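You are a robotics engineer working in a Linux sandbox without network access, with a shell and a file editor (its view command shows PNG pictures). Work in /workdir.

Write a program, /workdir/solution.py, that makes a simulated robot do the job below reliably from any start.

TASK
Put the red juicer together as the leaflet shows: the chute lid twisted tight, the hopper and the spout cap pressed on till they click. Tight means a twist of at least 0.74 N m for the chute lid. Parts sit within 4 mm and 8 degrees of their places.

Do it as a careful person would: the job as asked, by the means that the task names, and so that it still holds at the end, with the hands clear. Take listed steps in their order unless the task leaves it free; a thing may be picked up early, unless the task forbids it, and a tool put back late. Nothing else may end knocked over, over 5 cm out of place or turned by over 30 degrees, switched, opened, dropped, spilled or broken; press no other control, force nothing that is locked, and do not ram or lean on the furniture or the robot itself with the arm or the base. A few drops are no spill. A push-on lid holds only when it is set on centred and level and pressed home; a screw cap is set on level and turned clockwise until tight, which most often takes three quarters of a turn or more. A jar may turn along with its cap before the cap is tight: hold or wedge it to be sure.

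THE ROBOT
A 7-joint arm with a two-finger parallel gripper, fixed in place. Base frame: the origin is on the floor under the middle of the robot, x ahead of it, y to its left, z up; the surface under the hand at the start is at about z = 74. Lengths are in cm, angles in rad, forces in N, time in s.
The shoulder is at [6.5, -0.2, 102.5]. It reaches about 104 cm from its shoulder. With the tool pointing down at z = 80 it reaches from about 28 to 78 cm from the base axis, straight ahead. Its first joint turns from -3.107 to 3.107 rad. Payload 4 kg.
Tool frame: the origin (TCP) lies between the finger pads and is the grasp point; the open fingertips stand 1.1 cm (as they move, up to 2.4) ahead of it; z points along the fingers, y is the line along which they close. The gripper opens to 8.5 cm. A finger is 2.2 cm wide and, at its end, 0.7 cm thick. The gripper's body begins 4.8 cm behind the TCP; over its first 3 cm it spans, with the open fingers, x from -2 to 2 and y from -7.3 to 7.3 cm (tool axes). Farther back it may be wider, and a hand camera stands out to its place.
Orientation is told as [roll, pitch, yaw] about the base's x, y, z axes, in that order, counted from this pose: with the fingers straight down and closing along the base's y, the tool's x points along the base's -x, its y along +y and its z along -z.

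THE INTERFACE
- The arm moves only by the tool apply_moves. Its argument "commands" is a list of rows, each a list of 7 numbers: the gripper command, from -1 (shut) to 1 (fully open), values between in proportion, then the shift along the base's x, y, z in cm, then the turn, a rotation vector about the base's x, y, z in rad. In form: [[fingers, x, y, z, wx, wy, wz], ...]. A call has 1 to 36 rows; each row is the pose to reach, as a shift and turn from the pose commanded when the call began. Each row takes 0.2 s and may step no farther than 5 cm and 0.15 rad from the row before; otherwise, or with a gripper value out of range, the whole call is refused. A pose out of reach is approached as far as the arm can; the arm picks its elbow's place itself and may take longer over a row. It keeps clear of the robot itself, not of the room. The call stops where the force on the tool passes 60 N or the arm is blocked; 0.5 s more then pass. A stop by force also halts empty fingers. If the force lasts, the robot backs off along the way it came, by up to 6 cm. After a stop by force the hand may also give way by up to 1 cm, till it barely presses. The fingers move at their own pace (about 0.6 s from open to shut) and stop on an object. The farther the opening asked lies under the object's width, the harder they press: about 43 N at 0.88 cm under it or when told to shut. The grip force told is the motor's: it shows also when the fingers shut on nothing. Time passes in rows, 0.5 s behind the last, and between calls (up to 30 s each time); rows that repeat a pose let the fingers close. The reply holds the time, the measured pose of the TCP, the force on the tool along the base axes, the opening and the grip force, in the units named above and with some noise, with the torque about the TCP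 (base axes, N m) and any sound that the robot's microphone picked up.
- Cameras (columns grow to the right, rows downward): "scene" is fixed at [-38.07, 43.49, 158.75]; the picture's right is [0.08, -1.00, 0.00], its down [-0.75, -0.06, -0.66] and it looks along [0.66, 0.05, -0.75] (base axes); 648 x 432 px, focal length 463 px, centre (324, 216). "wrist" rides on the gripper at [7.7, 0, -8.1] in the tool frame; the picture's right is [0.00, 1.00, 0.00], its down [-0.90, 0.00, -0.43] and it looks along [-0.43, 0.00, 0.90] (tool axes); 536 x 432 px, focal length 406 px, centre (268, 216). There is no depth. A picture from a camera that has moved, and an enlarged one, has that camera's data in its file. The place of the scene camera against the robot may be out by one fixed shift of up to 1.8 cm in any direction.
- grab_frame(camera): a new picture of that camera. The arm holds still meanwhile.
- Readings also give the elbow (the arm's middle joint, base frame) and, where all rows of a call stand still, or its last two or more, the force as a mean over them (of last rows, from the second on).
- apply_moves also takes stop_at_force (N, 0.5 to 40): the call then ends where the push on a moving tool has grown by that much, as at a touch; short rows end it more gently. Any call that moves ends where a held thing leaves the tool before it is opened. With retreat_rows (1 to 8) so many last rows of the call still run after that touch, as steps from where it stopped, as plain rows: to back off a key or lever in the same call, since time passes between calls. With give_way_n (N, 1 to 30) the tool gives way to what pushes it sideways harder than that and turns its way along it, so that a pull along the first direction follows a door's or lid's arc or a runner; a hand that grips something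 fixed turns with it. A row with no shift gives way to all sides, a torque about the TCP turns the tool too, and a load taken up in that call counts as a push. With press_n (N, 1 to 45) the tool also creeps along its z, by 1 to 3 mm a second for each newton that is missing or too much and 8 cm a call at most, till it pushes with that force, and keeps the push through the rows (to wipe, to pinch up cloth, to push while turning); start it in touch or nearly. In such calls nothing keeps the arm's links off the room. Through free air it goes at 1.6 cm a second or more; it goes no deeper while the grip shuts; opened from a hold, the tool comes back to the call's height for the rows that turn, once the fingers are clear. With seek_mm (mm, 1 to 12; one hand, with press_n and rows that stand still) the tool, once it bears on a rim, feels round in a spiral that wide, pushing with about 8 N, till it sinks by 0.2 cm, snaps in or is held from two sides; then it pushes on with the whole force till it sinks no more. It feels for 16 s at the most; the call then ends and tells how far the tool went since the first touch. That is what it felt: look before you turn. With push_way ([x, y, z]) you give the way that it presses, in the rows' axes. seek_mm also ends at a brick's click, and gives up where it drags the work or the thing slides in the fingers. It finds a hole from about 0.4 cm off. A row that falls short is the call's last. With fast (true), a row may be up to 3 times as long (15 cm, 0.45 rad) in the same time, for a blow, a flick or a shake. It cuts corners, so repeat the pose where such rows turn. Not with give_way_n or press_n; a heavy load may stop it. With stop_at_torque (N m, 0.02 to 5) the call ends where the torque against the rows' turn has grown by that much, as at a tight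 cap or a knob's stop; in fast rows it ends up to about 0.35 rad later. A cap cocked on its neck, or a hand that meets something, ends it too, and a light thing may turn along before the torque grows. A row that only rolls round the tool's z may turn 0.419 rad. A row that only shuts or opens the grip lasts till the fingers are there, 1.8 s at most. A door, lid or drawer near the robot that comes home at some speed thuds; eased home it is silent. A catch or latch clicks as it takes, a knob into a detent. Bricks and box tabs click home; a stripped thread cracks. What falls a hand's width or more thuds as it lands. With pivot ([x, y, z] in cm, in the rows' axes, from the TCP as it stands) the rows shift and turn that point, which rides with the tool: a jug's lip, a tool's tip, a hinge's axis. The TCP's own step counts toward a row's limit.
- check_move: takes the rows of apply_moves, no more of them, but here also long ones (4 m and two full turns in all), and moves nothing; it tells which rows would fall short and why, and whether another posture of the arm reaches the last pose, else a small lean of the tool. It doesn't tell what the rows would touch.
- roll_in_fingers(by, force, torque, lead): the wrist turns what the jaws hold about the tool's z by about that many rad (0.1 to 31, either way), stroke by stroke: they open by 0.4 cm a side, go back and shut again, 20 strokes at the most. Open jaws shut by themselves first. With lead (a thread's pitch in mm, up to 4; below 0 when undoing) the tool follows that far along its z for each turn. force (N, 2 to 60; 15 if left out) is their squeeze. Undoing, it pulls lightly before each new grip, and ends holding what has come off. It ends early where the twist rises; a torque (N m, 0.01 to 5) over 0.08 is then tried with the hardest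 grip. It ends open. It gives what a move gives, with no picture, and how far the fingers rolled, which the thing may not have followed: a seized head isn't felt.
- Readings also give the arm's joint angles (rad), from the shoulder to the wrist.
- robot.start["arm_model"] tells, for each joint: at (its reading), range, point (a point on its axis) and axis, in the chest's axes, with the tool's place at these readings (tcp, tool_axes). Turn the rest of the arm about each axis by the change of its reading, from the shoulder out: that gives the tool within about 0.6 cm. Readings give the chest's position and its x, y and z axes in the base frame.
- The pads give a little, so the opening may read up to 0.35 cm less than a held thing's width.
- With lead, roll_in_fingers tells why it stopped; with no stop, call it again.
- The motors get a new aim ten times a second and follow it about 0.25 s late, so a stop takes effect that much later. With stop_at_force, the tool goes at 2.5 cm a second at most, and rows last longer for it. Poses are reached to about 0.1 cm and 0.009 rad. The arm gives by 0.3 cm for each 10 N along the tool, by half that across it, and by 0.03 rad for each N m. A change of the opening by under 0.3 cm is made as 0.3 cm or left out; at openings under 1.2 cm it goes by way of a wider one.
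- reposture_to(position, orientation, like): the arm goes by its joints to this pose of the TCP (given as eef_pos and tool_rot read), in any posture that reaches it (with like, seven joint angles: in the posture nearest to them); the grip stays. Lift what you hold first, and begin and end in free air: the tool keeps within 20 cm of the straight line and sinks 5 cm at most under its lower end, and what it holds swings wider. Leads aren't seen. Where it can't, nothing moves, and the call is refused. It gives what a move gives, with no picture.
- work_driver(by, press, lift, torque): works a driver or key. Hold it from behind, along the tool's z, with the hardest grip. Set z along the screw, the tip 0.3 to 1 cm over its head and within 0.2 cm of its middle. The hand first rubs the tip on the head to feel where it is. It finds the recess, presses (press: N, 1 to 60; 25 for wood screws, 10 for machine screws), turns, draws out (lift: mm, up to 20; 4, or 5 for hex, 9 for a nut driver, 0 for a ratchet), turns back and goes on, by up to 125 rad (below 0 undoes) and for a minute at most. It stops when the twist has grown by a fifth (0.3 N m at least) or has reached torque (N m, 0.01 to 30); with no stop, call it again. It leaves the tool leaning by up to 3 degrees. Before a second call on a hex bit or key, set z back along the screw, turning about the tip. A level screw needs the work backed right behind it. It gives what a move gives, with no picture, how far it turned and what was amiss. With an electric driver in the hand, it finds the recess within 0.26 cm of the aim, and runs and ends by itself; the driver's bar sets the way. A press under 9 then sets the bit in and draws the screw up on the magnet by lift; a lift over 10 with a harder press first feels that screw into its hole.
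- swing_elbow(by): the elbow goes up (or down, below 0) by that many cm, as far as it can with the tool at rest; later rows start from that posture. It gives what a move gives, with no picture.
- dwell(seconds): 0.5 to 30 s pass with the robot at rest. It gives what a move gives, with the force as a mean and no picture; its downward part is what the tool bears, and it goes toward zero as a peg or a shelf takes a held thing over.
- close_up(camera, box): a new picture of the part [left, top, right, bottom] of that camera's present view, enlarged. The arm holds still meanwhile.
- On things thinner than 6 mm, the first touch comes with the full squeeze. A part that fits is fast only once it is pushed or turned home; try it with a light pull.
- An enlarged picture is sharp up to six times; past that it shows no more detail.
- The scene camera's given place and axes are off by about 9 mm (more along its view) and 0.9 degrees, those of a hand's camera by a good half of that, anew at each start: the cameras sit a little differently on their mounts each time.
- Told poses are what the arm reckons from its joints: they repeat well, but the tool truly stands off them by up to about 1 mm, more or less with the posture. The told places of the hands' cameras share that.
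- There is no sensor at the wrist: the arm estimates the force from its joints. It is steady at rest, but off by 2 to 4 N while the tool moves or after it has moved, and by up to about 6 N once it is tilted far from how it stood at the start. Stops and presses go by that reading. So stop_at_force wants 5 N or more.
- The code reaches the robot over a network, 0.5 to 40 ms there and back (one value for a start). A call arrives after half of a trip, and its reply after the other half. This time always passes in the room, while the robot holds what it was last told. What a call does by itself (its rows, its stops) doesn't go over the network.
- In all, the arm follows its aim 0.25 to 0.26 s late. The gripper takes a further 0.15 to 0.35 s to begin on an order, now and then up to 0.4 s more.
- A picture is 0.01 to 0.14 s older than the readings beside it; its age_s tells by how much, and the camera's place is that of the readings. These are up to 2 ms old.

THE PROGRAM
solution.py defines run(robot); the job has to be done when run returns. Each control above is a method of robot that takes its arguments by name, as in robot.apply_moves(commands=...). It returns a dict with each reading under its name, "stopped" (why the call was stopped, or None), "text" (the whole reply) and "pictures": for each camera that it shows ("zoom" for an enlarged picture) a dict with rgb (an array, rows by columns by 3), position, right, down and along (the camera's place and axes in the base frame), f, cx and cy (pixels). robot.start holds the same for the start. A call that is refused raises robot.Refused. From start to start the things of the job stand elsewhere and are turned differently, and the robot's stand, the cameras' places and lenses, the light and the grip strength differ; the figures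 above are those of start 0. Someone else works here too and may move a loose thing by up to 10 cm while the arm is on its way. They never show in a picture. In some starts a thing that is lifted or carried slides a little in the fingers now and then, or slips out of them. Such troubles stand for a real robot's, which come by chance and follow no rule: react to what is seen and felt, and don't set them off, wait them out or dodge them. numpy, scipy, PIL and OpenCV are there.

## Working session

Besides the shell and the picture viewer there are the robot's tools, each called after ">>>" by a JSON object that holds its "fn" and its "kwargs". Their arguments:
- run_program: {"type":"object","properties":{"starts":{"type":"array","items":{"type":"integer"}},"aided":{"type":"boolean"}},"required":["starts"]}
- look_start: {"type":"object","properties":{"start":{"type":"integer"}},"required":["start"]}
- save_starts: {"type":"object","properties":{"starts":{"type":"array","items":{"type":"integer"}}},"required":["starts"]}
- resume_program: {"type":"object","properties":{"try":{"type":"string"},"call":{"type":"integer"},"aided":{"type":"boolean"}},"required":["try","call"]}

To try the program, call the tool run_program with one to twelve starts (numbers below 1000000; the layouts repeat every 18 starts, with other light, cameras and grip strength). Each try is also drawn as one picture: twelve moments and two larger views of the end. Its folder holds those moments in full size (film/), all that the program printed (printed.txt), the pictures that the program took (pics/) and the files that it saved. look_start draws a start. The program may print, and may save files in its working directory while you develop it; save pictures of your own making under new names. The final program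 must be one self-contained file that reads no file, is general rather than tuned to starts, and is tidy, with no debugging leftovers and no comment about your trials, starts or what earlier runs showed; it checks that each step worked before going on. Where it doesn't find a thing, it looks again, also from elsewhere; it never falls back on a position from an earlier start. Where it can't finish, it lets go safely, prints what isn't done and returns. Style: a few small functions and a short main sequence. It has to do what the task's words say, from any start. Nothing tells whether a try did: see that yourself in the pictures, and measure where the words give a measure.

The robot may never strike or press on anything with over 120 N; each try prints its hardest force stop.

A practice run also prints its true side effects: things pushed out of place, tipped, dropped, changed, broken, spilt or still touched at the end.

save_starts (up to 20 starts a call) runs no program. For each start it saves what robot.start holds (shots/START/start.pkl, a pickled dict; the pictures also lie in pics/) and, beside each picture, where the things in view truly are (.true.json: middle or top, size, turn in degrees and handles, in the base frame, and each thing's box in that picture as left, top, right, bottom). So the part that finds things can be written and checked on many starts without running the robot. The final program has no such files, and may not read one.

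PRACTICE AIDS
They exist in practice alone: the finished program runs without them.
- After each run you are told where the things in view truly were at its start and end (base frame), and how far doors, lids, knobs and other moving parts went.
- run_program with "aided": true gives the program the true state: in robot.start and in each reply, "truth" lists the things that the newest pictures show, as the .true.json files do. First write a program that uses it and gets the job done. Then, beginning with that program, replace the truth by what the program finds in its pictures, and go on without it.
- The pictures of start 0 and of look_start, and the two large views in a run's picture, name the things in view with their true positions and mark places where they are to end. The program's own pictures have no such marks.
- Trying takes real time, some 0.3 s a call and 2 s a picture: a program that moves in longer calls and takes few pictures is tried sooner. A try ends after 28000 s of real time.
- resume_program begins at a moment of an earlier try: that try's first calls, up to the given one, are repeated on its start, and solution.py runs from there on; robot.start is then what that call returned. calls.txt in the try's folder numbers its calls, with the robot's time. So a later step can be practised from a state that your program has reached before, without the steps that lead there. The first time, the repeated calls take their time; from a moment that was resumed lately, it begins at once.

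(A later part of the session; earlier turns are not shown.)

```bash
cd /workdir && cat build.sh && wc -l solution.py && ls && sed -n 1,330p solution.py
```

```text
cd /workdir/src && cat a_model.py d_shapes.py b_plan.py c_arm.py d_sight.py d_fit.py d_find.py e_eye.py f_job.py "$@" > ../solution.py
1170 solution.py
__pycache__
ba.py
build.sh
cal.pkl
cal0.npy
cal1.py
data.py
exp.py
geo.pkl
geo.py
lab.py
lib0.py
meas.py
old
ortho.py
ov.py
ov2.py
ov3.py
ov4.py
p1.txt
p2.txt
pics
rel.py
rep.py
runs
rz.pkl
rz.py
rz2.py
rz3.py
rz4.py
selfcal.pkl
shots
solution.py
src
start0
sub.py
t1.py
t10.pkl
t10.py
t11.py
t12.py
t13.pkl
t13.py
t14.py
t15.py
t16.py
t17.pkl
t17.py
t18.py
t19.pkl
t19.py
t2.pkl
t2.py
t20.py
t21.py
t22.py
t23.py
t24.py
t25.py
t26.py
t2b.py
t3.py
t4.py
t5.pkl
t5.py
t6.py
t7.pkl
t7.py
t8.py
t9.py
t_plan.py
t_plan0.py
tools.py
v.py
v2.py
v3.py
yz.py
"""Put the red juicer together as its leaflet shows. Lengths in cm, angles in rad."""
from contextlib import suppress
from dataclasses import dataclass
from functools import cache
from itertools import product
from operator import itemgetter

import cv2
import numpy as np
from scipy.ndimage import binary_opening, gaussian_filter, label, maximum_filter
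from scipy.optimize import least_squares
from scipy.spatial.transform import Rotation

# ---------------------------------------------------------------- the juicer

TABLE = 74.0
BASE, BOWL = "motor base", "juicing bowl"
TOPPLED = {"juice beaker": 1.526, "pulp beaker": 1.526, "cone strainer": 1.308, "screw auger": 1.3,
           "chute lid": 1.924, "food pusher": 1.49}  # the tilt of parts that can be taken up from lying on their side


@dataclass
class Grasp:
    """How a part is held: across its axis, or by its wall where an offset is given."""
    top: float            # height of the upper end of the contact
    depth: float          # how far the fingers reach down from there
    width: float          # opening that is read when they hold
    play: float           # how much wider they open to come near
    offset: float = 0.0   # radius of the wall
    lean: float = 0.0     # slope of the wall
    squeeze: float = 0.0  # opening asked for the hold


@dataclass
class Step:
    """Where a part goes."""
    parent: str
    place: tuple          # of its foot, in the parent's frame
    grasp: Grasp
    turns: int = 36       # in how many ways round it fits
    drop: float = 0.0     # let go this much higher, as the fingers do not fit into the bowl
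    proud: float = 0.0    # stands this much higher till it is made fast


STEPS = {
    "juice beaker": Step(BASE, (-11.8, 0, 0.6), Grasp(9.5, 3.0, 7.9, 0.6)),
    "pulp beaker": Step(BASE, (11.8, 0, 0.6), Grasp(9.5, 3.0, 7.9, 0.6)),
    "froth sieve": Step("juice beaker", (0, 0, 7.9), Grasp(3.1, 1.1, 7.2, 1.3)),
    "shaft seal": Step(BASE, (0, 0, 12.5), Grasp(1.4, 1.15, 3.0, 2.0, squeeze=2.87)),
    "juicing bowl": Step(BASE, (0, 0, 12.5), Grasp(7.2, 3.0, 0.45, 2.3, offset=5.74), turns=1),
    "spout cap": Step("juicing bowl", (-10.4, 0, 3.0), Grasp(1.8, 1.45, 2.35, 1.9)),
    "wiper cage": Step("juicing bowl", (0, 0, 1.1), Grasp(5.0, 0.9, 0.5, 2.0, offset=5.12), turns=2, drop=2.15),
    "cone strainer": Step("juicing bowl", (0, 0, 1.1), Grasp(5.6, 0.9, 0.5, 1.8, offset=4.23, lean=0.26), drop=1.4),
    "screw auger": Step(BASE, (0, 0, 14.0), Grasp(8.6, 2.1, 1.9, 2.6)),
    "chute lid": Step("juicing bowl", (0, 0, 6.3), Grasp(11.2, 3.6, 5.5, 2.1), proud=0.3),
    "feed hopper": Step("chute lid", (0, 0, 10.1), Grasp(4.4, 1.0, 0.5, 1.6, offset=4.87)),
    "food pusher": Step("feed hopper", (0, 0, -5.4), Grasp(11.0, 2.9, 3.0, 2.5)),
}

# The room that each part takes up, as upright posts: place along its x, radius, height.
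POSTS = {
    BASE: [(0, 6.9, 13.3), (0, 0.7, 16.5), (-11.8, 4.3, 1.0), (11.8, 4.3, 1.0)],
    "juice beaker": [(0, 4.0, 9.5)],
    "pulp beaker": [(0, 4.0, 9.5)],
    "froth sieve": [(0, 4.35, 3.1)],
    "shaft seal": [(0, 1.6, 1.4)],
    "juicing bowl": [(0, 5.9, 7.2), (-10.4, 1.2, 4.2), (-7.5, 1.1, 2.9), (7.5, 2.0, 4.0), (10, 2.0, 4.0)],
    "spout cap": [(0, 1.25, 2.1)],
    "wiper cage": [(0, 5.35, 5.0)],
    "cone strainer": [(0, 4.45, 5.6)],
    "screw auger": [(0, 3.75, 6.0), (0, 1.0, 8.8)],
    "chute lid": [(0, 6.3, 2.0), (0, 4.5, 3.3), (0, 2.7, 11.2)],
    "feed hopper": [(0, 5.1, 4.4)],
    "food pusher": [(0, 2.8, 7.6), (0, 1.5, 11.2)],
}


class Trouble(Exception):
    """A step did not go as it should."""


# ---------------------------------------------------------------- poses

UP = np.array([0.0, 0.0, 1.0])
FINGERS_DOWN = np.diag([-1.0, 1.0, -1.0, 1.0])
TURNS = np.arange(36) * np.pi / 18
first = itemgetter(0)


def frame(position=(0, 0, 0), roll=0.0, pitch=0.0, yaw=0.0):
    """A 4 x 4 pose from a place and turns about x, y and z; from arrays, an array of them."""
    angles = np.stack(np.broadcast_arrays(roll, pitch, yaw), -1)
    pose = np.tile(np.eye(4), np.broadcast_shapes(np.shape(position)[:-1], angles.shape[:-1]) + (1, 1))
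    pose[..., :3, :3] = Rotation.from_euler("xyz", angles.reshape(-1, 3)).as_matrix().reshape(angles.shape + (3,))
    pose[..., :3, 3] = position
    return pose


def raised(pose, by):
    return frame(by * UP) @ pose


def backed(hand, by):
    return hand @ frame(-by * UP)


def placed(pose, points):
    return np.asarray(points) @ pose[:3, :3].T + pose[:3, 3]


def heading(pose):
    return np.arctan2(pose[1, 0], pose[0, 0])


def is_toppled(pose):
    return pose[2, 2] < 0.9


def apart(pose, other):
    """How far two poses are apart, seen from above."""
    return np.linalg.norm((pose - other)[:2, 3])


def unit(vectors):
    return vectors / np.linalg.norm(vectors, axis=-1, keepdims=True)


@dataclass
class Shape:
    """What a part looks like."""
    tint: tuple           # against the table: brightness, red over green, green over blue, as logarithms
    section: list         # of the body that is turned about its axis, as (radius, height)
    more: tuple = ()      # further such bodies, each as its place along x and its section
    edges: tuple = ()     # straight ones, from end to end
    marks: tuple = ()     # red or orange points that tell which way round it stands

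    def bodies(self):
        return [(0, self.section), *self.more]

    def is_grey(self):
        return max(np.abs(self.tint[1:])) < 0.16


BEAKER = [(3.58, 0.2), (4.0, 9.5), (3.75, 9.5), (3.35, 0.4), (0, 0.4), (0, 0)]
TRAY = [(4.36, 0.1), (4.33, 1.0), (4.08, 1.0), (3.85, 0.55), (0, 0.55), (0, 0)]
SHAPES = {
    BASE: Shape(None, [(7.0, 0.3), (6.85, 6.0), (6.27, 12.4), (6.12, 13.33), (5.5, 13.33), (5.3, 12.52),
                       (0.62, 12.52), (0.43, 16.5), (0, 16.5), (0, 0)],
                more=((-11.8, TRAY), (11.8, TRAY)), marks=((0, -5.9, 12.5), (0, -6.1, 12.5))),
    "juice beaker": Shape((-0.15, -0.05, -0.03), BEAKER),
    "pulp beaker": Shape((-1.15, -0.07, -0.12), BEAKER),
    "froth sieve": Shape((-0.22, -0.17, -0.02),
                         [(4.3, 1.9), (3.5, 1.9), (3.6, 3.1), (3.3, 3.1), (2.86, 0.1), (0, 0.1), (0, 0), (3.1, 0)]),
    "shaft seal": Shape((-0.5, 0.1, 0.63), [(1.59, 0.05), (1.59, 1.39), (0.69, 1.39), (0.72, 0)]),
    "juicing bowl": Shape(
        (-0.5, -0.06, -0.04), [(5.3, 0), (5.87, 1.3), (5.9, 7.2), (5.56, 7.2), (5.54, 1.15), (1.7, 1.12), (1.68, 0.2)],
        more=((-10.4, [(1.12, 1.0), (1.2, 3.0), (0.48, 3.0), (0.38, 4.15), (0, 4.15), (0, 1.0)]),),
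        edges=tuple(((x, sign * y, z), (far_x, sign * y, far_z)) for sign in (1, -1)
                    for x, far_x, y, z, far_z in ((6.3, 11.3, 1.5, 3.05, 2.65), (-6.3, -9.0, 0.88, 2.35, 2.35)))),
    "spout cap": Shape((-0.4, -0.39, 0.18), [(1.15, 0.05), (1.19, 1.8), (0.9, 2.12), (0, 2.12), (0, 0)]),
    "wiper cage": Shape((-0.2, -0.06, -0.1), [(5.35, 3.45), (5.35, 5.0), (4.94, 5.0), (4.94, 3.45)],
                        more=((0, [(4.65, 0), (4.71, 0.5), (3.79, 0.5), (3.87, 0)]),),
                        marks=tuple((0, y, z) for y in (4.7, -4.7) for z in (1.2, 2.0, 2.8))),
    "cone strainer": Shape((-0.43, 0.16, 0.25), [(4.33, 4.83), (4.56, 5.8), (4.2, 5.8), (3.98, 4.83)],
                           more=((0, [(3.0, 0), (3.2, 1.0), (2.88, 1.0), (2.72, 0.42), (1.72, 0.42), (1.74, 0)]),)),
    "screw auger": Shape((-1.0, -0.1, -0.15), [(2.33, 0), (3.74, 5.0), (0.98, 6.35), (0.94, 8.55), (0, 8.8), (0, 0)]),
    "chute lid": Shape((-0.53, -0.09, -0.06),
                       [(6.38, 0.2), (6.43, 1.35), (2.79, 4.25), (2.8, 11.2), (2.4, 11.2), (2.4, 3.6), (5.9, 0)]),
    "feed hopper": Shape((-0.73, 0.49, -0.18),
                         [(3.06, 0), (5.0, 3.0), (5.04, 4.4), (4.68, 4.4), (4.7, 3.2), (3.01, 1.6), (2.35, 1.4), (2.85, 0)]),
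    "food pusher": Shape((-0.1, -0.11, -0.13),
                         [(2.22, 0.25), (2.25, 7.0), (2.8, 7.45), (1.5, 8.25), (1.5, 10.85), (1.2, 11.2), (0, 11.2), (0, 0)]),
}


def place_on_base(name):
    return np.zeros(3) if name == BASE else place_on_base(STEPS[name].parent) + STEPS[name].place


def juicer_with(names):
    """The shape of the base with these parts on it."""
    base = SHAPES[BASE]
    more, edges = list(base.more), []
    for name in names:
        place = place_on_base(name)
        more += [(x + place[0], [(r, z + place[2]) for r, z in section]) for x, section in SHAPES[name].bodies()]
        edges += [place + ends for ends in SHAPES[name].edges]
    return Shape(None, base.section, more, edges, () if BOWL in names else base.marks)


# ---------------------------------------------------------------- reach and clearance

SHOULDER = np.array([6.0, 0.0, 102.5])
UPPER_ARM, FOREARM, WRIST_TO_TCP = 42.1, 31.4, 30.95
SAG = 1.5  # room for a part to slide down in the fingers


def tip_ahead(width):
    """How far the fingertips stand ahead of the TCP at this opening."""
    return 2.4 - 1.3 * (width / 8.5) ** 2


def outward(point):
    """The yaw at which the hand's camera faces away from the robot, over this point."""
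    return np.arctan2(*(point - SHOULDER)[1::-1]) - np.pi


def wrist_and_forearm(hands):
    """For tool poses: the wrist's place from the shoulder, and the forearm's direction with the elbow up."""
    wrist = hands[..., :3, 3] - WRIST_TO_TCP * hands[..., :3, 2] - SHOULDER
    span = np.linalg.norm(wrist, axis=-1, keepdims=True)
    droop = np.arccos(np.clip((span ** 2 + FOREARM ** 2 - UPPER_ARM ** 2) / (2 * span * FOREARM), -1, 1))
    slope = np.arcsin(wrist[..., 2:] / span) - droop
    return wrist, np.cos(slope) * unit(wrist * [1, 1, 0]) + np.sin(slope) * UP


def reachable(hands, spare=1.0):
    """Whether the arm gets to these tool poses with its joints clear of their ends, by a margin from 0 to 1."""
    wrist, forearm = wrist_and_forearm(hands)
    bend = np.arccos((forearm * hands[..., :3, 2]).sum(-1))
    hinge = unit(np.cross(forearm, hands[..., :3, 2]))
    roll = np.arccos(np.clip(-(hinge * hands[..., :3, 1]).sum(-1), -1, 1))
    span, away = np.linalg.norm(wrist, axis=-1), np.linalg.norm(wrist[..., :2], axis=-1)
    margins = [(72.7 - span) / 1.2, (span - 25) / 2, (away - 15) / 2, (bend - 0.2) / 0.15, (2.0 - bend) / 0.08, (2.75 - roll) / 0.15]
    return np.min(margins, 0) > spare


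def hand_balls(width):
    """The hand, its camera and the wrist as balls (x, y, z, radius) in the tool frame."""
    side, tip = width / 2, tip_ahead(width)
    half = [(0.5, side + 0.4, tip - 0.7, 0.7), (-0.5, side + 0.4, tip - 0.7, 0.7),
            (0, side + 0.4, tip - 2.4, 1.2), (0, side + 1.3, tip - 5.2, 2.0),
            (0, 4.6 + side / 6, -7.0, 2.0), (6.0, 2.5, -16.0, 2.6)]
    middle = [(0, 0, -8.0, 3.2), (8.3, 0, -9.4, 2.3), (-5.3, 0, -11.5, 2.3)]
    middle += [(0, 0, -back, 4.6) for back in (13, 19, 25, 31)]
    return np.array(half + [(x, -y, z, r) for x, y, z, r in half] + middle)


def laden_balls(name, grip):
    """The balls of the hand and of the foot of the part that it holds."""
    foot = [(x + (radius - 1) * np.cos(a), (radius - 1) * np.sin(a), 1.0 - SAG)
            for x, radius, _ in POSTS[name] for a in TURNS[::3 if radius > 3 else 9]]
    foot = np.c_[placed(np.linalg.inv(grip), foot), np.ones(len(foot))]
    return np.vstack([hand_balls(STEPS[name].grasp.width), foot])


def clearance(hands, balls, posts):
    """For each tool pose: the least gap of the balls and the forearm to upright posts (x, y, radius, top)."""
    wrist, forearm = wrist_and_forearm(hands)
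    arm = (SHOULDER + wrist)[..., None, :] - np.array([[8.0], [16], [24], [32]]) * forearm[..., None, :]
    centres = np.einsum("...ij,bj->...bi", hands[..., :3, :3], balls[:, :3]) + hands[..., None, :3, 3]
    x, y, z = np.moveaxis(np.concatenate([centres, arm], -2), -1, 0)[..., None]
    beside, above = np.hypot(x - posts[:, 0], y - posts[:, 1]) - posts[:, 2], z - posts[:, 3]
    gaps = np.hypot(beside.clip(0), above.clip(0)) + np.maximum(beside, above).clip(None, 0)
    return (gaps.min(-1, initial=99) - np.r_[balls[:, 3], [5.5] * 4]).min(-1)


def coordinates(hands):
    """Place, roll, pitch and yaw of tool poses; the yaw is counted within the wrist's range."""
    angles = Rotation.from_matrix((hands @ FINGERS_DOWN)[..., :3, :3]).as_euler("xyz")
    wrist, _ = wrist_and_forearm(hands)
    bearing = np.arctan2(wrist[..., 1], wrist[..., 0])
    angles[..., 2] = bearing - (bearing - angles[..., 2]) % (2 * np.pi)
    return np.concatenate([hands[..., :3, 3], angles], -1)


def poses(coords):
    """The reverse of coordinates."""
    return frame(coords[..., :3], *np.moveaxis(coords[..., 3:], -1, 0)) @ FINGERS_DOWN


def route(start, goal, balls, posts, walls, spare=1.0):
    """Tool poses that go up, straight across and down, as low as clears everything; or None."""
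    begin, last = coordinates(start), coordinates(goal)
    share = np.linspace(0, 1, 25)
    heights = np.arange(min(begin[2], last[2]), 130, 1.0)
    options = []
    for early, late in ((0, 1), (0.4, 1), (0, 0.6), (0.8, 1), (0, 0.2), (0.4, 0.6)):
        line = begin + share[:, None] * (last - begin)
        line[:, 3:] = begin[3:] + np.clip((share - early) / (late - early), 0, 1)[:, None] * (last - begin)[3:]
        grid = np.repeat(line[:, None], len(heights), 1)
        grid[..., 2] = heights
        lowest = np.where(clearance(poses(grid), balls, posts) < 1.5, heights + 1, heights[0]).max(1)
        lowest[[0, -1]] = np.maximum(lowest[[0, -1]], line[[0, -1], 2])
        lowest = np.maximum.reduce([lowest, np.r_[0, lowest[:-1]], np.r_[lowest[1:], 0]])
        line[:, 2] = np.minimum(np.maximum.accumulate(lowest), np.maximum.accumulate(lowest[::-1])[::-1])
        hands = poses(line)
        if reachable(hands, spare)[2:].all():
            gaps = clearance(hands, balls, walls)
            squeeze = min(3.0, gaps[0], gaps[-1]) - gaps.min()
            options.append((squeeze, [*hands, goal]))
            if squeeze < 0.3:
                break
    return min(options, key=first)[1] if options else None


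def grip_pose(grasp, yaw, pitch=0.0, side=1):
    """The tool's pose in the frame of the part that it holds."""
    depth = grasp.depth - 1.1 * abs(np.sin(pitch))
    past = min(depth / np.cos(pitch), 2.4)
    contact = frame((0, side * grasp.offset, grasp.top - depth + past * np.cos(pitch)), roll=-side * grasp.lean)
    return backed(frame(yaw=yaw) @ contact @ frame(pitch=pitch) @ FINGERS_DOWN, tip_ahead(grasp.width) - past)


def rating(ways, balls, posts, walls):
    """The cost of each of several ways (pose along the way, way, 4, 4): low where there is room."""
    gap = clearance(ways, balls, posts).min(0)
    cost = -gap.clip(None, 2.5) - clearance(ways, balls, walls).min(0).clip(-6, 4)
    return np.where(reachable(ways).all(0) & (gap > 0.3), cost, np.inf)


def spouts_aside(grips):
    """How far aside of the wrist camera's view the bowl's spouts are, which tell how it is turned."""
    spouts = np.linalg.inv(grips) @ np.transpose([(9, 0, 3, 1), (-9, 0, 3, 1)])
    return np.where(spouts[:, 0] > 0, abs(spouts[:, 1]), 9).min(1).clip(3, 9)


def view_blocked(takes, posts):
    """How deep something stands in the wrist camera's view of a grip, from behind that grip."""
    sight = np.linspace((8, 0, -8, 1), (2, 0, 5, 1), 6)
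    return (-clearance(backed(takes, 9), sight, posts)).clip(0, 2)


def awkwardness(takes):
    """A cost for jaws that do not close level, and for a hand that lies flat."""
    return 20 * abs(takes[:, 2, 1]) + 30 * (takes[:, 2, 2] + 0.72).clip(0)


def grip_options(name, pose, seat, rise, posts, posts_at_seat, walls):
    """Pairs of a grip and the seat turned to suit it, best first."""
```

```bash
cd /workdir && sed -n 330,780p solution.py
```

```text
    """Pairs of a grip and the seat turned to suit it, best first."""
    step, options = STEPS[name], []
    grasp = step.grasp
    fits = (np.arange(36)[:, None] - np.arange(36)) % (36 // step.turns) == 0
    if name == BOWL:
        fits &= abs(np.cos(TURNS))[:, None] > 0.6
    steepest = 84 if is_toppled(pose) and not grasp.offset else 42
    for pitch in np.radians(np.arange(-steepest, steepest + 1, 6)):
        for side in (1, -1) if grasp.offset else (1,):
            grips = grip_pose(grasp, TURNS, pitch, side)
            take, put = pose @ grips, raised(seat, step.drop) @ grips
            balls = hand_balls(grasp.width + grasp.play)
            to_take = rating(np.array([take, backed(take, 4), backed(take, 9), raised(take, 14)]), balls, posts, walls)
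            to_put = rating(np.array([put, raised(put, rise + 1), raised(backed(put, 7), 2)]), balls, posts_at_seat, walls)
            to_take += view_blocked(take, posts) + awkwardness(take) + 0.7 * (name == BOWL) * spouts_aside(grips)
            yaw_take, yaw_put = coordinates(take)[:, 5], coordinates(put)[:, 5]
            cost = (to_take + 0.15 * abs(yaw_take + 2.3))[:, None] + to_put + 0.15 * abs(yaw_put + 2.3)
            cost += 8 * abs(pitch) + 0.3 * abs(yaw_take[:, None] - yaw_put)
            options += [(cost[i, j], grips[i], TURNS[j] - TURNS[i]) for i, j in np.argwhere(fits & np.isfinite(cost))]
    return [(grip, seat @ frame(yaw=turn)) for _, grip, turn in sorted(options, key=first)[:40]]


def viewpoint(mount, target, distance, posts, walls, yaw, pitch):
    """A free tool pose, near this yaw and pitch, whose camera looks at the target from that far."""
    yaws, pitches = (grid.ravel() for grid in np.meshgrid(TURNS - np.pi, np.arange(-0.2, 1.1, 0.1)))
    hands = frame(pitch=pitches, yaw=yaw + yaws) @ FINGERS_DOWN
    hands[:, :3, 3] = target - (hands @ mount @ [0, 0, distance, 1])[:, :3]
    cost = rating(hands[None], hand_balls(8.5), posts, walls) + 2 * abs(yaws) + 6 * abs(pitches - pitch)
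    if np.isinf(cost.min()):
        raise Trouble("there is no place to look from")
    return hands[cost.argmin()]


# ---------------------------------------------------------------- the arm

class Arm:
    """Sends rows to the robot and keeps its newest readings."""

    def __init__(self, robot):
        self.robot = robot
        self.opening = 8.5
        self.held = 0.0   # width of what the fingers hold
        self.clicked = False
        self.note(robot.start)

    def note(self, reply):
        self.reply = reply
        self.hand = frame(reply["eef_pos"], *reply["tool_rot"]) @ FINGERS_DOWN
        self.force, self.twist, self.width = np.array(reply["ft_force"]), reply["torque"][2], reply["grip_width"]
        self.clicked |= any(sound in reply["text"] for sound in ("heard: snap", "heard: click"))
        return reply["stopped"]

    def use(self, control, **arguments):
        """Call one of the robot's controls; returns why the arm was stopped, or None."""
        try:
            return self.note(control(**arguments))
        except self.robot.Refused as refusal:
            raise Trouble(f"a move was refused ({refusal})") from refusal

    def send(self, moves, **options):
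        rows = [[self.opening / 4.25 - 1, *map(float, move)] for move in moves]
        return self.use(self.robot.apply_moves, commands=rows, **options)

    def move_to(self, hand):
        turn = Rotation.from_matrix(hand[:3, :3] @ self.hand[:3, :3].T).as_rotvec()
        return np.r_[hand[:3, 3] - self.hand[:3, 3], turn]

    def follow(self, path, step=3.5, **options):
        """Go through the poses in turn, as far as they are within reach; returns why the arm was stopped, or None."""
        corners = coordinates(np.array([self.hand, *path]))
        if len(path) == 1:
            corners[:, 5] = np.unwrap(corners[:, 5])
        legs = np.diff(corners, axis=0)
        lengths = np.maximum(np.linalg.norm(legs[:, :3], axis=1) / step, np.linalg.norm(legs[:, 3:], axis=1) / 0.11)
        marks = np.r_[0, np.cumsum(lengths + 1e-6)]
        along = np.linspace(0, marks[-1], int(np.ceil(marks[-1])) + 1)[1:]
        hands = poses(np.stack([np.interp(along, marks, column) for column in corners.T], 1))
        for chunk in np.array_split(hands, int(np.ceil(len(hands) / 24))):
            stopped = self.send([self.move_to(hand) for hand in chunk], **options)
            if stopped or "out of reach" in self.reply["text"]:
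                break
        return stopped

    def go(self, path, step=3.5):
        """Follow a way that ought to be free."""
        for _ in range(3):
            stopped = self.follow(path, step)
            if self.lost_hold():
                raise Trouble("the part has slipped out of the fingers")
            if not stopped:
                return
            if "left the tool" not in stopped:
                break
            path = path[np.argmin([np.linalg.norm(self.move_to(hand)) for hand in path]):]
        raise Trouble(f"the arm has {stopped}")

    def lost_hold(self):
        return self.width < self.held - 0.3

    def settle(self, hand):
        """Take out what is left of the error at a pose in free air."""
        for _ in range(3):
            shift, turn = np.linalg.norm(self.move_to(hand).reshape(2, 3), axis=1)
            if shift > 3 or turn > 0.3:
                raise Trouble("the arm does not get there")
            if shift < 0.08 and turn < 0.008:
                return
            self.go([hand])

    def fingers(self, opening):
        self.opening = min(opening, 8.5)
        if self.send([np.zeros(6)] * 3):
            self.send([np.zeros(6)] * 3)

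    def raise_elbow(self):
        """Bring the arm into its plain posture, with the tool at rest."""
        if abs(self.reply["joint angles"][2]) > 0.5:
            self.use(self.robot.swing_elbow, by=10)

    def is_contorted(self):
        joints = self.reply["joint angles"]
        return abs(joints[2]) > 1.0 or not 0.1 < joints[5] < 1.95 or self.hand[2, 2] > -0.65

    def unfold(self, toward):
        """Bring the hand up and high over the table toward that point, with the arm in its plain posture."""
        bearing = outward(toward) + np.pi
        over = SHOULDER + [42 * np.cos(bearing), 42 * np.sin(bearing), 15]
        for place in np.r_[self.hand[:2, 3], over[2]], over:
            yaw = heading(self.hand @ FINGERS_DOWN) + outward(place) - outward(self.hand[:3, 3])
            self.go([frame(place, yaw=yaw) @ FINGERS_DOWN])
        self.use(self.robot.reposture_to, position=over.tolist(), orientation=[0, 0.3, outward(toward)],
                 like=[bearing, 0.2, 0, 1.4, 0, 1.1, 0])


# ---------------------------------------------------------------- pictures

def told_camera(data):
    """The pose of a picture's camera as the robot gives it; its axes are right, down and along."""
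    camera = frame(data["position"])
    camera[:3, :3] = Rotation.from_matrix(np.column_stack([data["right"], data["down"], data["along"]])).as_matrix()
    return camera


def nudged(numbers):
    """A pose from a shift and a turn, six numbers or an array of them."""
    return frame(numbers[..., :3], *np.moveaxis(numbers[..., 3:], -1, 0))


def look_up(image, pixels):
    """An image's values at an array (rows, columns, 2) of pixel places; zero outside it."""
    if not pixels.size:
        return np.zeros(pixels.shape[:2] + image.shape[2:], image.dtype)
    return cv2.remap(image, (pixels - 0.5).astype(np.float32), None, cv2.INTER_LINEAR)


class Picture:
    """A camera's picture, with the place of the camera and the edges in it."""

    def __init__(self, data, correction):
        self.told = told_camera(data)
        self.camera, self.focal, self.centre = self.told @ correction, data["f"], np.array([data["cx"], data["cy"]])
        tone = gaussian_filter(np.log(np.asarray(data["rgb"], np.float32) + 25), (0.9, 0.9, 0))
        self.free = np.pad(np.ones(np.subtract(tone.shape[:2], 8), np.float32), 4)
        self.tint = tone @ np.float32([[1 / 3, 1, 0], [1 / 3, -1, 1], [1 / 3, 0, -1]])
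        self.tint -= np.median(self.tint[self.tint[..., 0] >= np.quantile(self.tint[..., 0], 0.6)], 0)
        down, right = np.gradient(tone, axis=(0, 1))
        strength = np.sqrt((right ** 2 + down ** 2).sum(-1)) + 1e-6
        around, grain = gaussian_filter(strength, 3), np.median(strength)
        weight = (strength - 0.7 * around).clip(0) / (0.6 * strength + 1.5 * grain) / strength ** 2
        # The edges' normals with their angle doubled, so that either sign of the contrast counts alike.
        self.edges = np.stack([(right ** 2 - down ** 2).sum(-1), (2 * right * down).sum(-1)], -1) * weight[..., None]
        self.blurred = {}

    def mask_fingers(self, hand, opening):
        side, tip = opening / 2, tip_ahead(opening)
        finger = [(1.2, side - 0.1, side + 1.0, tip), (1.2, side - 0.1, side + 1.6, tip - 4.0)]
        link = [(1.7, side, side + 1.9, tip - 3.4), (2.0, side, side + 3.8, tip - 6.5)]
        for sign, ends in product((1, -1), (finger, link)):
            corners = [(x, sign * y, z) for wide, inner, outer, z in ends for x in (wide, -wide) for y in (inner, outer)]
            cv2.fillConvexPoly(self.free, cv2.convexHull(self.pixels(hand, corners).astype(np.int32)), 0)

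    def pixels(self, poses, points, camera=None):
        """Where points of a part show, for one pose of it or an array of them."""
        lens = np.array([[self.focal, 0, self.centre[0], 0], [0, self.focal, self.centre[1], 0], [0, 0, 1, 0]])
        views = (lens @ np.linalg.inv(self.camera if camera is None else camera) @ poses).astype(poses.dtype)
        column, row, depth = np.moveaxis(views, -2, 0) @ np.c_[points, np.ones(len(points))].T.astype(views.dtype)
        depth = depth.clip(0.1)
        return np.stack([column / depth, row / depth], -1)

    def eye(self, pose):
        return (np.linalg.inv(pose) @ self.camera)[:3, 3]

    def shows(self, pose, points, hiders=()):
        """Which points are in the picture, and not behind the fingers or these (shape, pose)."""
        seen = look_up(self.free, self.pixels(pose, points)[None])[0] > 0.5
        for shape, where in hiders:
            seen &= ~hidden(shape, placed(np.linalg.inv(where) @ pose, points), self.eye(where))
        return seen

    def tints(self, pose, points):
        """Brightness, red over green and green over blue at these points, counted from the table's; or NaN."""
        return np.where(self.shows(pose, points)[:, None], look_up(self.tint, self.pixels(pose, points)[None])[0], np.nan)

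    def edge_strength(self, pixels, normals, blur=0):
        """How clearly there is an edge with these normals at pixels (any number, point, 2)."""
        if blur not in self.blurred:
            self.blurred[blur] = gaussian_filter(self.edges * self.free[..., None], (blur, blur, 0))
        edges, (x, y) = look_up(self.blurred[blur], pixels), normals.T.astype(np.float32)
        return edges[..., 0] * (x * x - y * y) + edges[..., 1] * 2 * x * y


# ---------------------------------------------------------------- outlines

@cache
def section_image(section):
    """A body's section, filled, with 20 pixels to the cm and a margin of 1 cm."""
    image = np.zeros((720, 200), np.uint8)
    cv2.fillPoly(image, [np.round((np.array(section) + [0, 1]) * 20).astype(np.int32)], 1)
    return cv2.erode(image, np.ones((3, 3), np.uint8))


def hidden(shape, points, eye):
    """Which points a shape hides from the eye; all in the shape's frame."""
    top, ways = max(z for _, section in shape.bodies() for _, z in section), unit(eye - points)
    length = ((top - points[:, 2]) / ways[:, 2].clip(0.3)).max(initial=1)
    rays = points[:, None] + ways[:, None] * np.arange(0.2, min(length, 34), 0.15)[:, None]
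    covered = np.zeros(len(points), bool)
    for x, section in shape.bodies():
        places = np.stack([np.hypot(rays[..., 0] - x, rays[..., 1]), rays[..., 2] + 1], -1)
        covered |= look_up(section_image(tuple(section)), 20 * places + 0.5).any(1)
    return covered


def straight_line(ends, spacing):
    """Points and directions along a straight edge."""
    along = np.subtract(ends[1], ends[0])
    points = np.linspace(*ends, int(np.linalg.norm(along) / spacing) + 3)[1:-1]
    return points, np.tile(unit(along), (len(points), 1))


def lathe_lines(x, section, eye, spacing):
    """Points and directions along a body's rings, and along its sides as the eye sees them."""
    away, bearing = np.hypot(eye[0] - x, eye[1]), np.arctan2(eye[1], eye[0] - x)
    for (r, z), (next_r, next_z) in zip(section, section[1:] + section[:1]):
        if r > 0:
            a = np.linspace(0, 2 * np.pi, int(2 * np.pi * r / spacing) + 6, endpoint=False)
            yield np.c_[x + r * np.cos(a), r * np.sin(a), 0 * a + z], np.c_[-np.sin(a), np.cos(a), 0 * a]
        grazing = (next_z - z) * r + (next_r - r) * (eye[2] - z)
        if r > 0 and next_z - z > 0.9 and abs(grazing) < (next_z - z) * away:
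            for a in bearing + np.array([1, -1]) * np.arccos(grazing / ((next_z - z) * away)):
                yield straight_line([(x + r * np.cos(a), r * np.sin(a), z),
                                     (x + next_r * np.cos(a), next_r * np.sin(a), next_z)], 2 * spacing)


class Outline:
    """The edges of a shape that a picture should show, with the shape at about this pose."""

    def __init__(self, picture, shape, pose, hiders=(), round_only=False, apart=6):
        self.picture, self.pose = picture, pose
        eye = picture.eye(pose)
        self.scale = picture.focal / np.linalg.norm(eye - max(z for _, z in shape.section) * UP)
        lines = [(*line, x == 0) for x, section in shape.bodies() for line in lathe_lines(x, section, eye, apart / self.scale)]
        lines += [(*straight_line(ends, 0.5 * apart / self.scale), False) for ends in shape.edges]
        points, directions, centred = zip(*(line for line in lines if line[2] or not round_only))
        centred, points = np.repeat(centred, [len(line) for line in points]), np.vstack(points)
        seen = ~hidden(shape, points, eye)
        self.whole = seen.sum()
        seen &= picture.shows(pose, points, hiders)
        self.points, self.centred = points[seen], centred[seen]
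        along = picture.pixels(pose, points + 0.01 * np.vstack(directions)) - picture.pixels(pose, points)
        self.normals = unit(along)[seen, ::-1] * [1, -1]

    def off_axis(self):
        self.points, self.normals, self.centred = (each[~self.centred] for each in (self.points, self.normals, self.centred))
        return self

    def strength(self, poses, blur=0):
        """For each of many poses: the sum of the edges that lie under the outline."""
        batches = np.array_split(poses.astype(np.float32), len(poses) // 300 + 1)
        return np.concatenate([self.picture.edge_strength(self.picture.pixels(batch, self.points), self.normals, blur).sum(1)
                               for batch in batches])

    def match(self, pose, reach):
        """Find the edge next to each point, so many pixels away at most."""
        steps = np.linspace(-reach - 0.5, reach + 0.5, int(4 * reach) + 3)
        pixels = self.picture.pixels(pose, self.points)
        profile = self.picture.edge_strength(pixels + steps[:, None, None] * self.normals, self.normals)
        best, each = (profile * (1 - 0.4 * (steps[:, None] / reach) ** 2))[1:-1].argmax(0) + 1, np.arange(len(pixels))
        near = profile[np.clip(best + np.arange(-2, 3)[:, None], 0, len(steps) - 1), each].clip(0) + 1e-6
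        self.found = pixels + (steps[best] + np.linspace(-1, 1, 5) @ near / near.sum(0))[:, None] * self.normals
        self.weights = profile[best, each].clip(0, 1) ** 2

    def misses(self, pose, camera=None):
        """How many pixels the outline lies off the edges that were found."""
        unspun = placed(frame(yaw=-heading(np.linalg.inv(self.pose) @ pose)), self.points)
        pixels = self.picture.pixels(pose, np.where(self.centred[:, None], unspun, self.points), camera)
        return self.weights * ((pixels - self.found) * self.normals).sum(1)


# ---------------------------------------------------------------- fitting

def lattice(reach, step):
    """All shifts and turns within six reaches, in these steps."""
    axes = [np.arange(-round(r / s), round(r / s) + 1) * s for r, s in zip(reach, np.broadcast_to(step, 6))]
    return np.stack(np.meshgrid(*axes, indexing="ij"), -1)


def guesses(shape, picture, pose, reach, pivot, hiders=(), round_only=False, count=3):
    """The poses, within that reach about the pivot, at which most edges lie under the shape's outline."""
    outline = Outline(picture, shape, pose, hiders, round_only, apart=8)
    if len(outline.points) < 10:
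        return []
    offsets = lattice(reach, np.repeat([3.3, 0.45], 3) / outline.scale)
    poses = pivot @ nudged(offsets.reshape(-1, 6)) @ np.linalg.inv(pivot) @ pose
    strength = outline.strength(poses, 1.5)
    tops = np.flatnonzero(strength == maximum_filter(strength.reshape(offsets.shape[:-1]), 5).ravel())
    return list(poses[tops[np.argsort(-strength[tops])[:count]]])


def refine(shape, pictures, pose, spread, pivot, hiders=(), round_only=False):
    """Draw a shape's outline onto the edges near it, by shifts and turns about the pivot of about that spread.

    Returns how well the edges then support it, from 0 to 1, and the pose.
    """
    numbers, inside = np.zeros(6), np.linalg.inv(pivot) @ pose
    outlines = [Outline(picture, shape, pose, hiders, round_only) for picture in pictures]
    outlines = [outline for outline in outlines if len(outline.points) > 0.1 * outline.whole]

    def misses(numbers):
        moved = pivot @ nudged(numbers * spread) @ inside
        return np.concatenate([numbers] + [outline.misses(moved) for outline in outlines])

    for reach in (3, 2, 1.5):
        for outline in outlines:
            outline.match(pose, reach)
        numbers = least_squares(misses, numbers, loss="soft_l1", f_scale=0.5, ftol=1e-3).x
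        pose = pivot @ nudged(numbers * spread) @ inside
    points = sum(len(outline.points) for outline in outlines)
    return sum(outline.strength(pose[None])[0] for outline in outlines) / (points + 15), pose


def best_fit(shape, picture, pose, reach, spread, hiders=(), pivot=None):
    """Search within a reach and refine, about a pivot or the upright; returns the support and the pose."""
    pivot = frame(pose[:3, 3]) if pivot is None else pivot
    starts = [pose] + guesses(shape, picture, pose, reach, pivot, hiders, count=5)
    return max((refine(shape, [picture], start, spread, pivot, hiders) for start in starts), key=first)


def calibrate(pictures, base):
    """Correct the camera's place on the wrist so that all pictures of the base agree.

    Returns the least support in any picture, and the correction.
    """
    outlines = []
    for picture in pictures:
        outline = Outline(picture, SHAPES[BASE], base)
        if len(outline.points) > 0.5 * outline.whole:
            _, fit = best_fit(SHAPES[BASE], picture, base, (1.8, 1.8, 1.2, 0, 0, 0), (0.3, 0.3, 0.3, 0.01, 0.01, 0.03))
            outline.match(fit, 1.5)
            outlines.append(outline)

    def unpack(numbers):
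        return nudged(numbers[:6] * np.repeat([0.5, 0.008], 3)), base @ frame([*numbers[6:8], 0], yaw=0.05 * numbers[8])

    def misses(numbers):
        correction, pose = unpack(numbers)
        return np.concatenate([2 * numbers] + [outline.misses(pose, outline.picture.told @ correction) for outline in outlines])

    numbers = np.zeros(9)
    for reach in (3, 2, 1.5):
        numbers = least_squares(misses, numbers, loss="soft_l1", f_scale=0.5, ftol=1e-4).x
        correction, pose = unpack(numbers)
        for picture in pictures:
            picture.camera = picture.told @ correction
        for outline in outlines:
            outline.match(pose, reach)
    return min((outline.strength(pose[None])[0] / len(outline.points) for outline in outlines), default=0), correction


# ---------------------------------------------------------------- finding

def table_point(picture, pixel, height=0.0):
    """The point that a pixel shows, taken to lie this high over the table."""
    ray = picture.camera[:3, :3] @ [*(pixel - picture.centre), picture.focal]
    return picture.camera[:3, 3] + ray * (TABLE + height - picture.camera[2, 3]) / ray[2]


def largest_patch(mask):
    """The columns and rows of a mask's largest patch, thin lines left out."""
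    labels, _ = label(binary_opening(mask, np.ones((3, 3))))
    return np.argwhere(labels.T == np.bincount(labels.ravel(), minlength=2)[1:].argmax() + 1)


def largest_red_thing(picture):
    """The place on the table under it, as a list that is empty if there is none."""
    pixels = largest_patch(picture.tint[..., 1] > 0.45)
    return [table_point(picture, pixels.mean(0), 6) - 6 * UP] if len(pixels) > 100 else []


def table_bounds(pictures, base):
    """Tall posts just beyond those edges of the table at which there may be a wall."""
    points = lattice((80, 80, 0, 0, 0, 0), 1.0)[..., :3].reshape(161, 161, 3)
    wood = np.any([(abs(picture.tints(base, points.reshape(-1, 3))) < [0.7, 0.09, 0.08]).all(-1) for picture in pictures], 0)
    cells = largest_patch(wood.reshape(161, 161).T) - 80
    (left, front), (right, back) = cells.min(0) - 4.5, cells.max(0) + 4.5
    posts = []
    for start, end in ((left, front), (left, back)), ((left, back), (right, back)), ((right, back), (right, front)):
        line = np.linspace((*start, 0), (*end, 0), 25)
        if np.any([picture.shows(base, line) for picture in pictures], 0).mean() > 0.4:
            posts += [(x, y, 3, 200) for x, y, _ in placed(base, line)]
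    return np.reshape(posts, (-1, 4))


def likeness(shape, pictures, pose):
    """How well the colour at that pose suits the shape, from 0 to 1."""
    if shape.tint is None:
        return 1.0
    faces = [(r * np.cos(a), r * np.sin(a), z) for ends in zip(shape.section, shape.section[1:])
             for r, z in straight_line(ends, 1.0)[0] for a in TURNS[::4]]
    tints = np.vstack([picture.tints(pose, faces) for picture in pictures])
    tints = tints[np.isfinite(tints[:, 0])]
    return np.exp(-(((np.median(tints, 0) - shape.tint) / [0.9, 0.4, 0.35]) ** 2).sum()) if len(tints) else 0.0


def candidates(shape, pictures, hiders=(), stance=np.eye(4)):
    """Places on the table where the shape may be, upright or in that stance, as (rating, pose)."""
    found = []
    for picture in pictures:
        middle = frame(table_point(picture, picture.centre), yaw=heading(picture.camera))
        reach = np.r_[picture.centre * np.linalg.norm(picture.eye(middle)) / picture.focal, 0, 0, 0, 0]
        count = int(200 / shape.section[0][0] ** 2)
        peaks = guesses(shape, picture, middle @ stance, reach, middle, round_only=True, count=count)
        for guess in [peak for peak in peaks if likeness(shape, [picture], peak) > 0.45][:2]:
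            if all(apart(guess, pose) > 0.25 for _, pose in found):
                views = [view for view in pictures if view.shows(guess, [UP])[0]]
                support, pose = refine(shape, views, guess, (0.3, 0.3, 0, 0, 0, 0.1), frame(guess[:3, 3]), hiders, round_only=True)
                found.append((support * likeness(shape, views or [picture], pose), pose))
    return found


def turned(shape, pictures, pose):
    """Turn a pose about its axis till what sticks out lies on edges and the marks lie on red; then refine it."""
    pictures, fine = [view for view in pictures if view.shows(pose, [UP])[0]], frame(yaw=np.radians(np.arange(-15, 15)))
    if not pictures:
        return 0.0, pose
    ratings, poses = [], []
    for middle in pose @ frame(yaw=TURNS[::3]):
        outlines = [Outline(picture, shape, middle).off_axis() for picture in pictures]
        edges = sum(outline.strength(middle @ fine, 1) for outline in outlines) / (sum(len(o.points) for o in outlines) + 15)
        marks = np.reshape([placed(turn, shape.marks or np.zeros((0, 3))) for turn in fine], (-1, 3))
        red = np.nan_to_num([picture.tints(middle, marks)[:, 1].reshape(len(fine), -1) for picture in pictures])
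```

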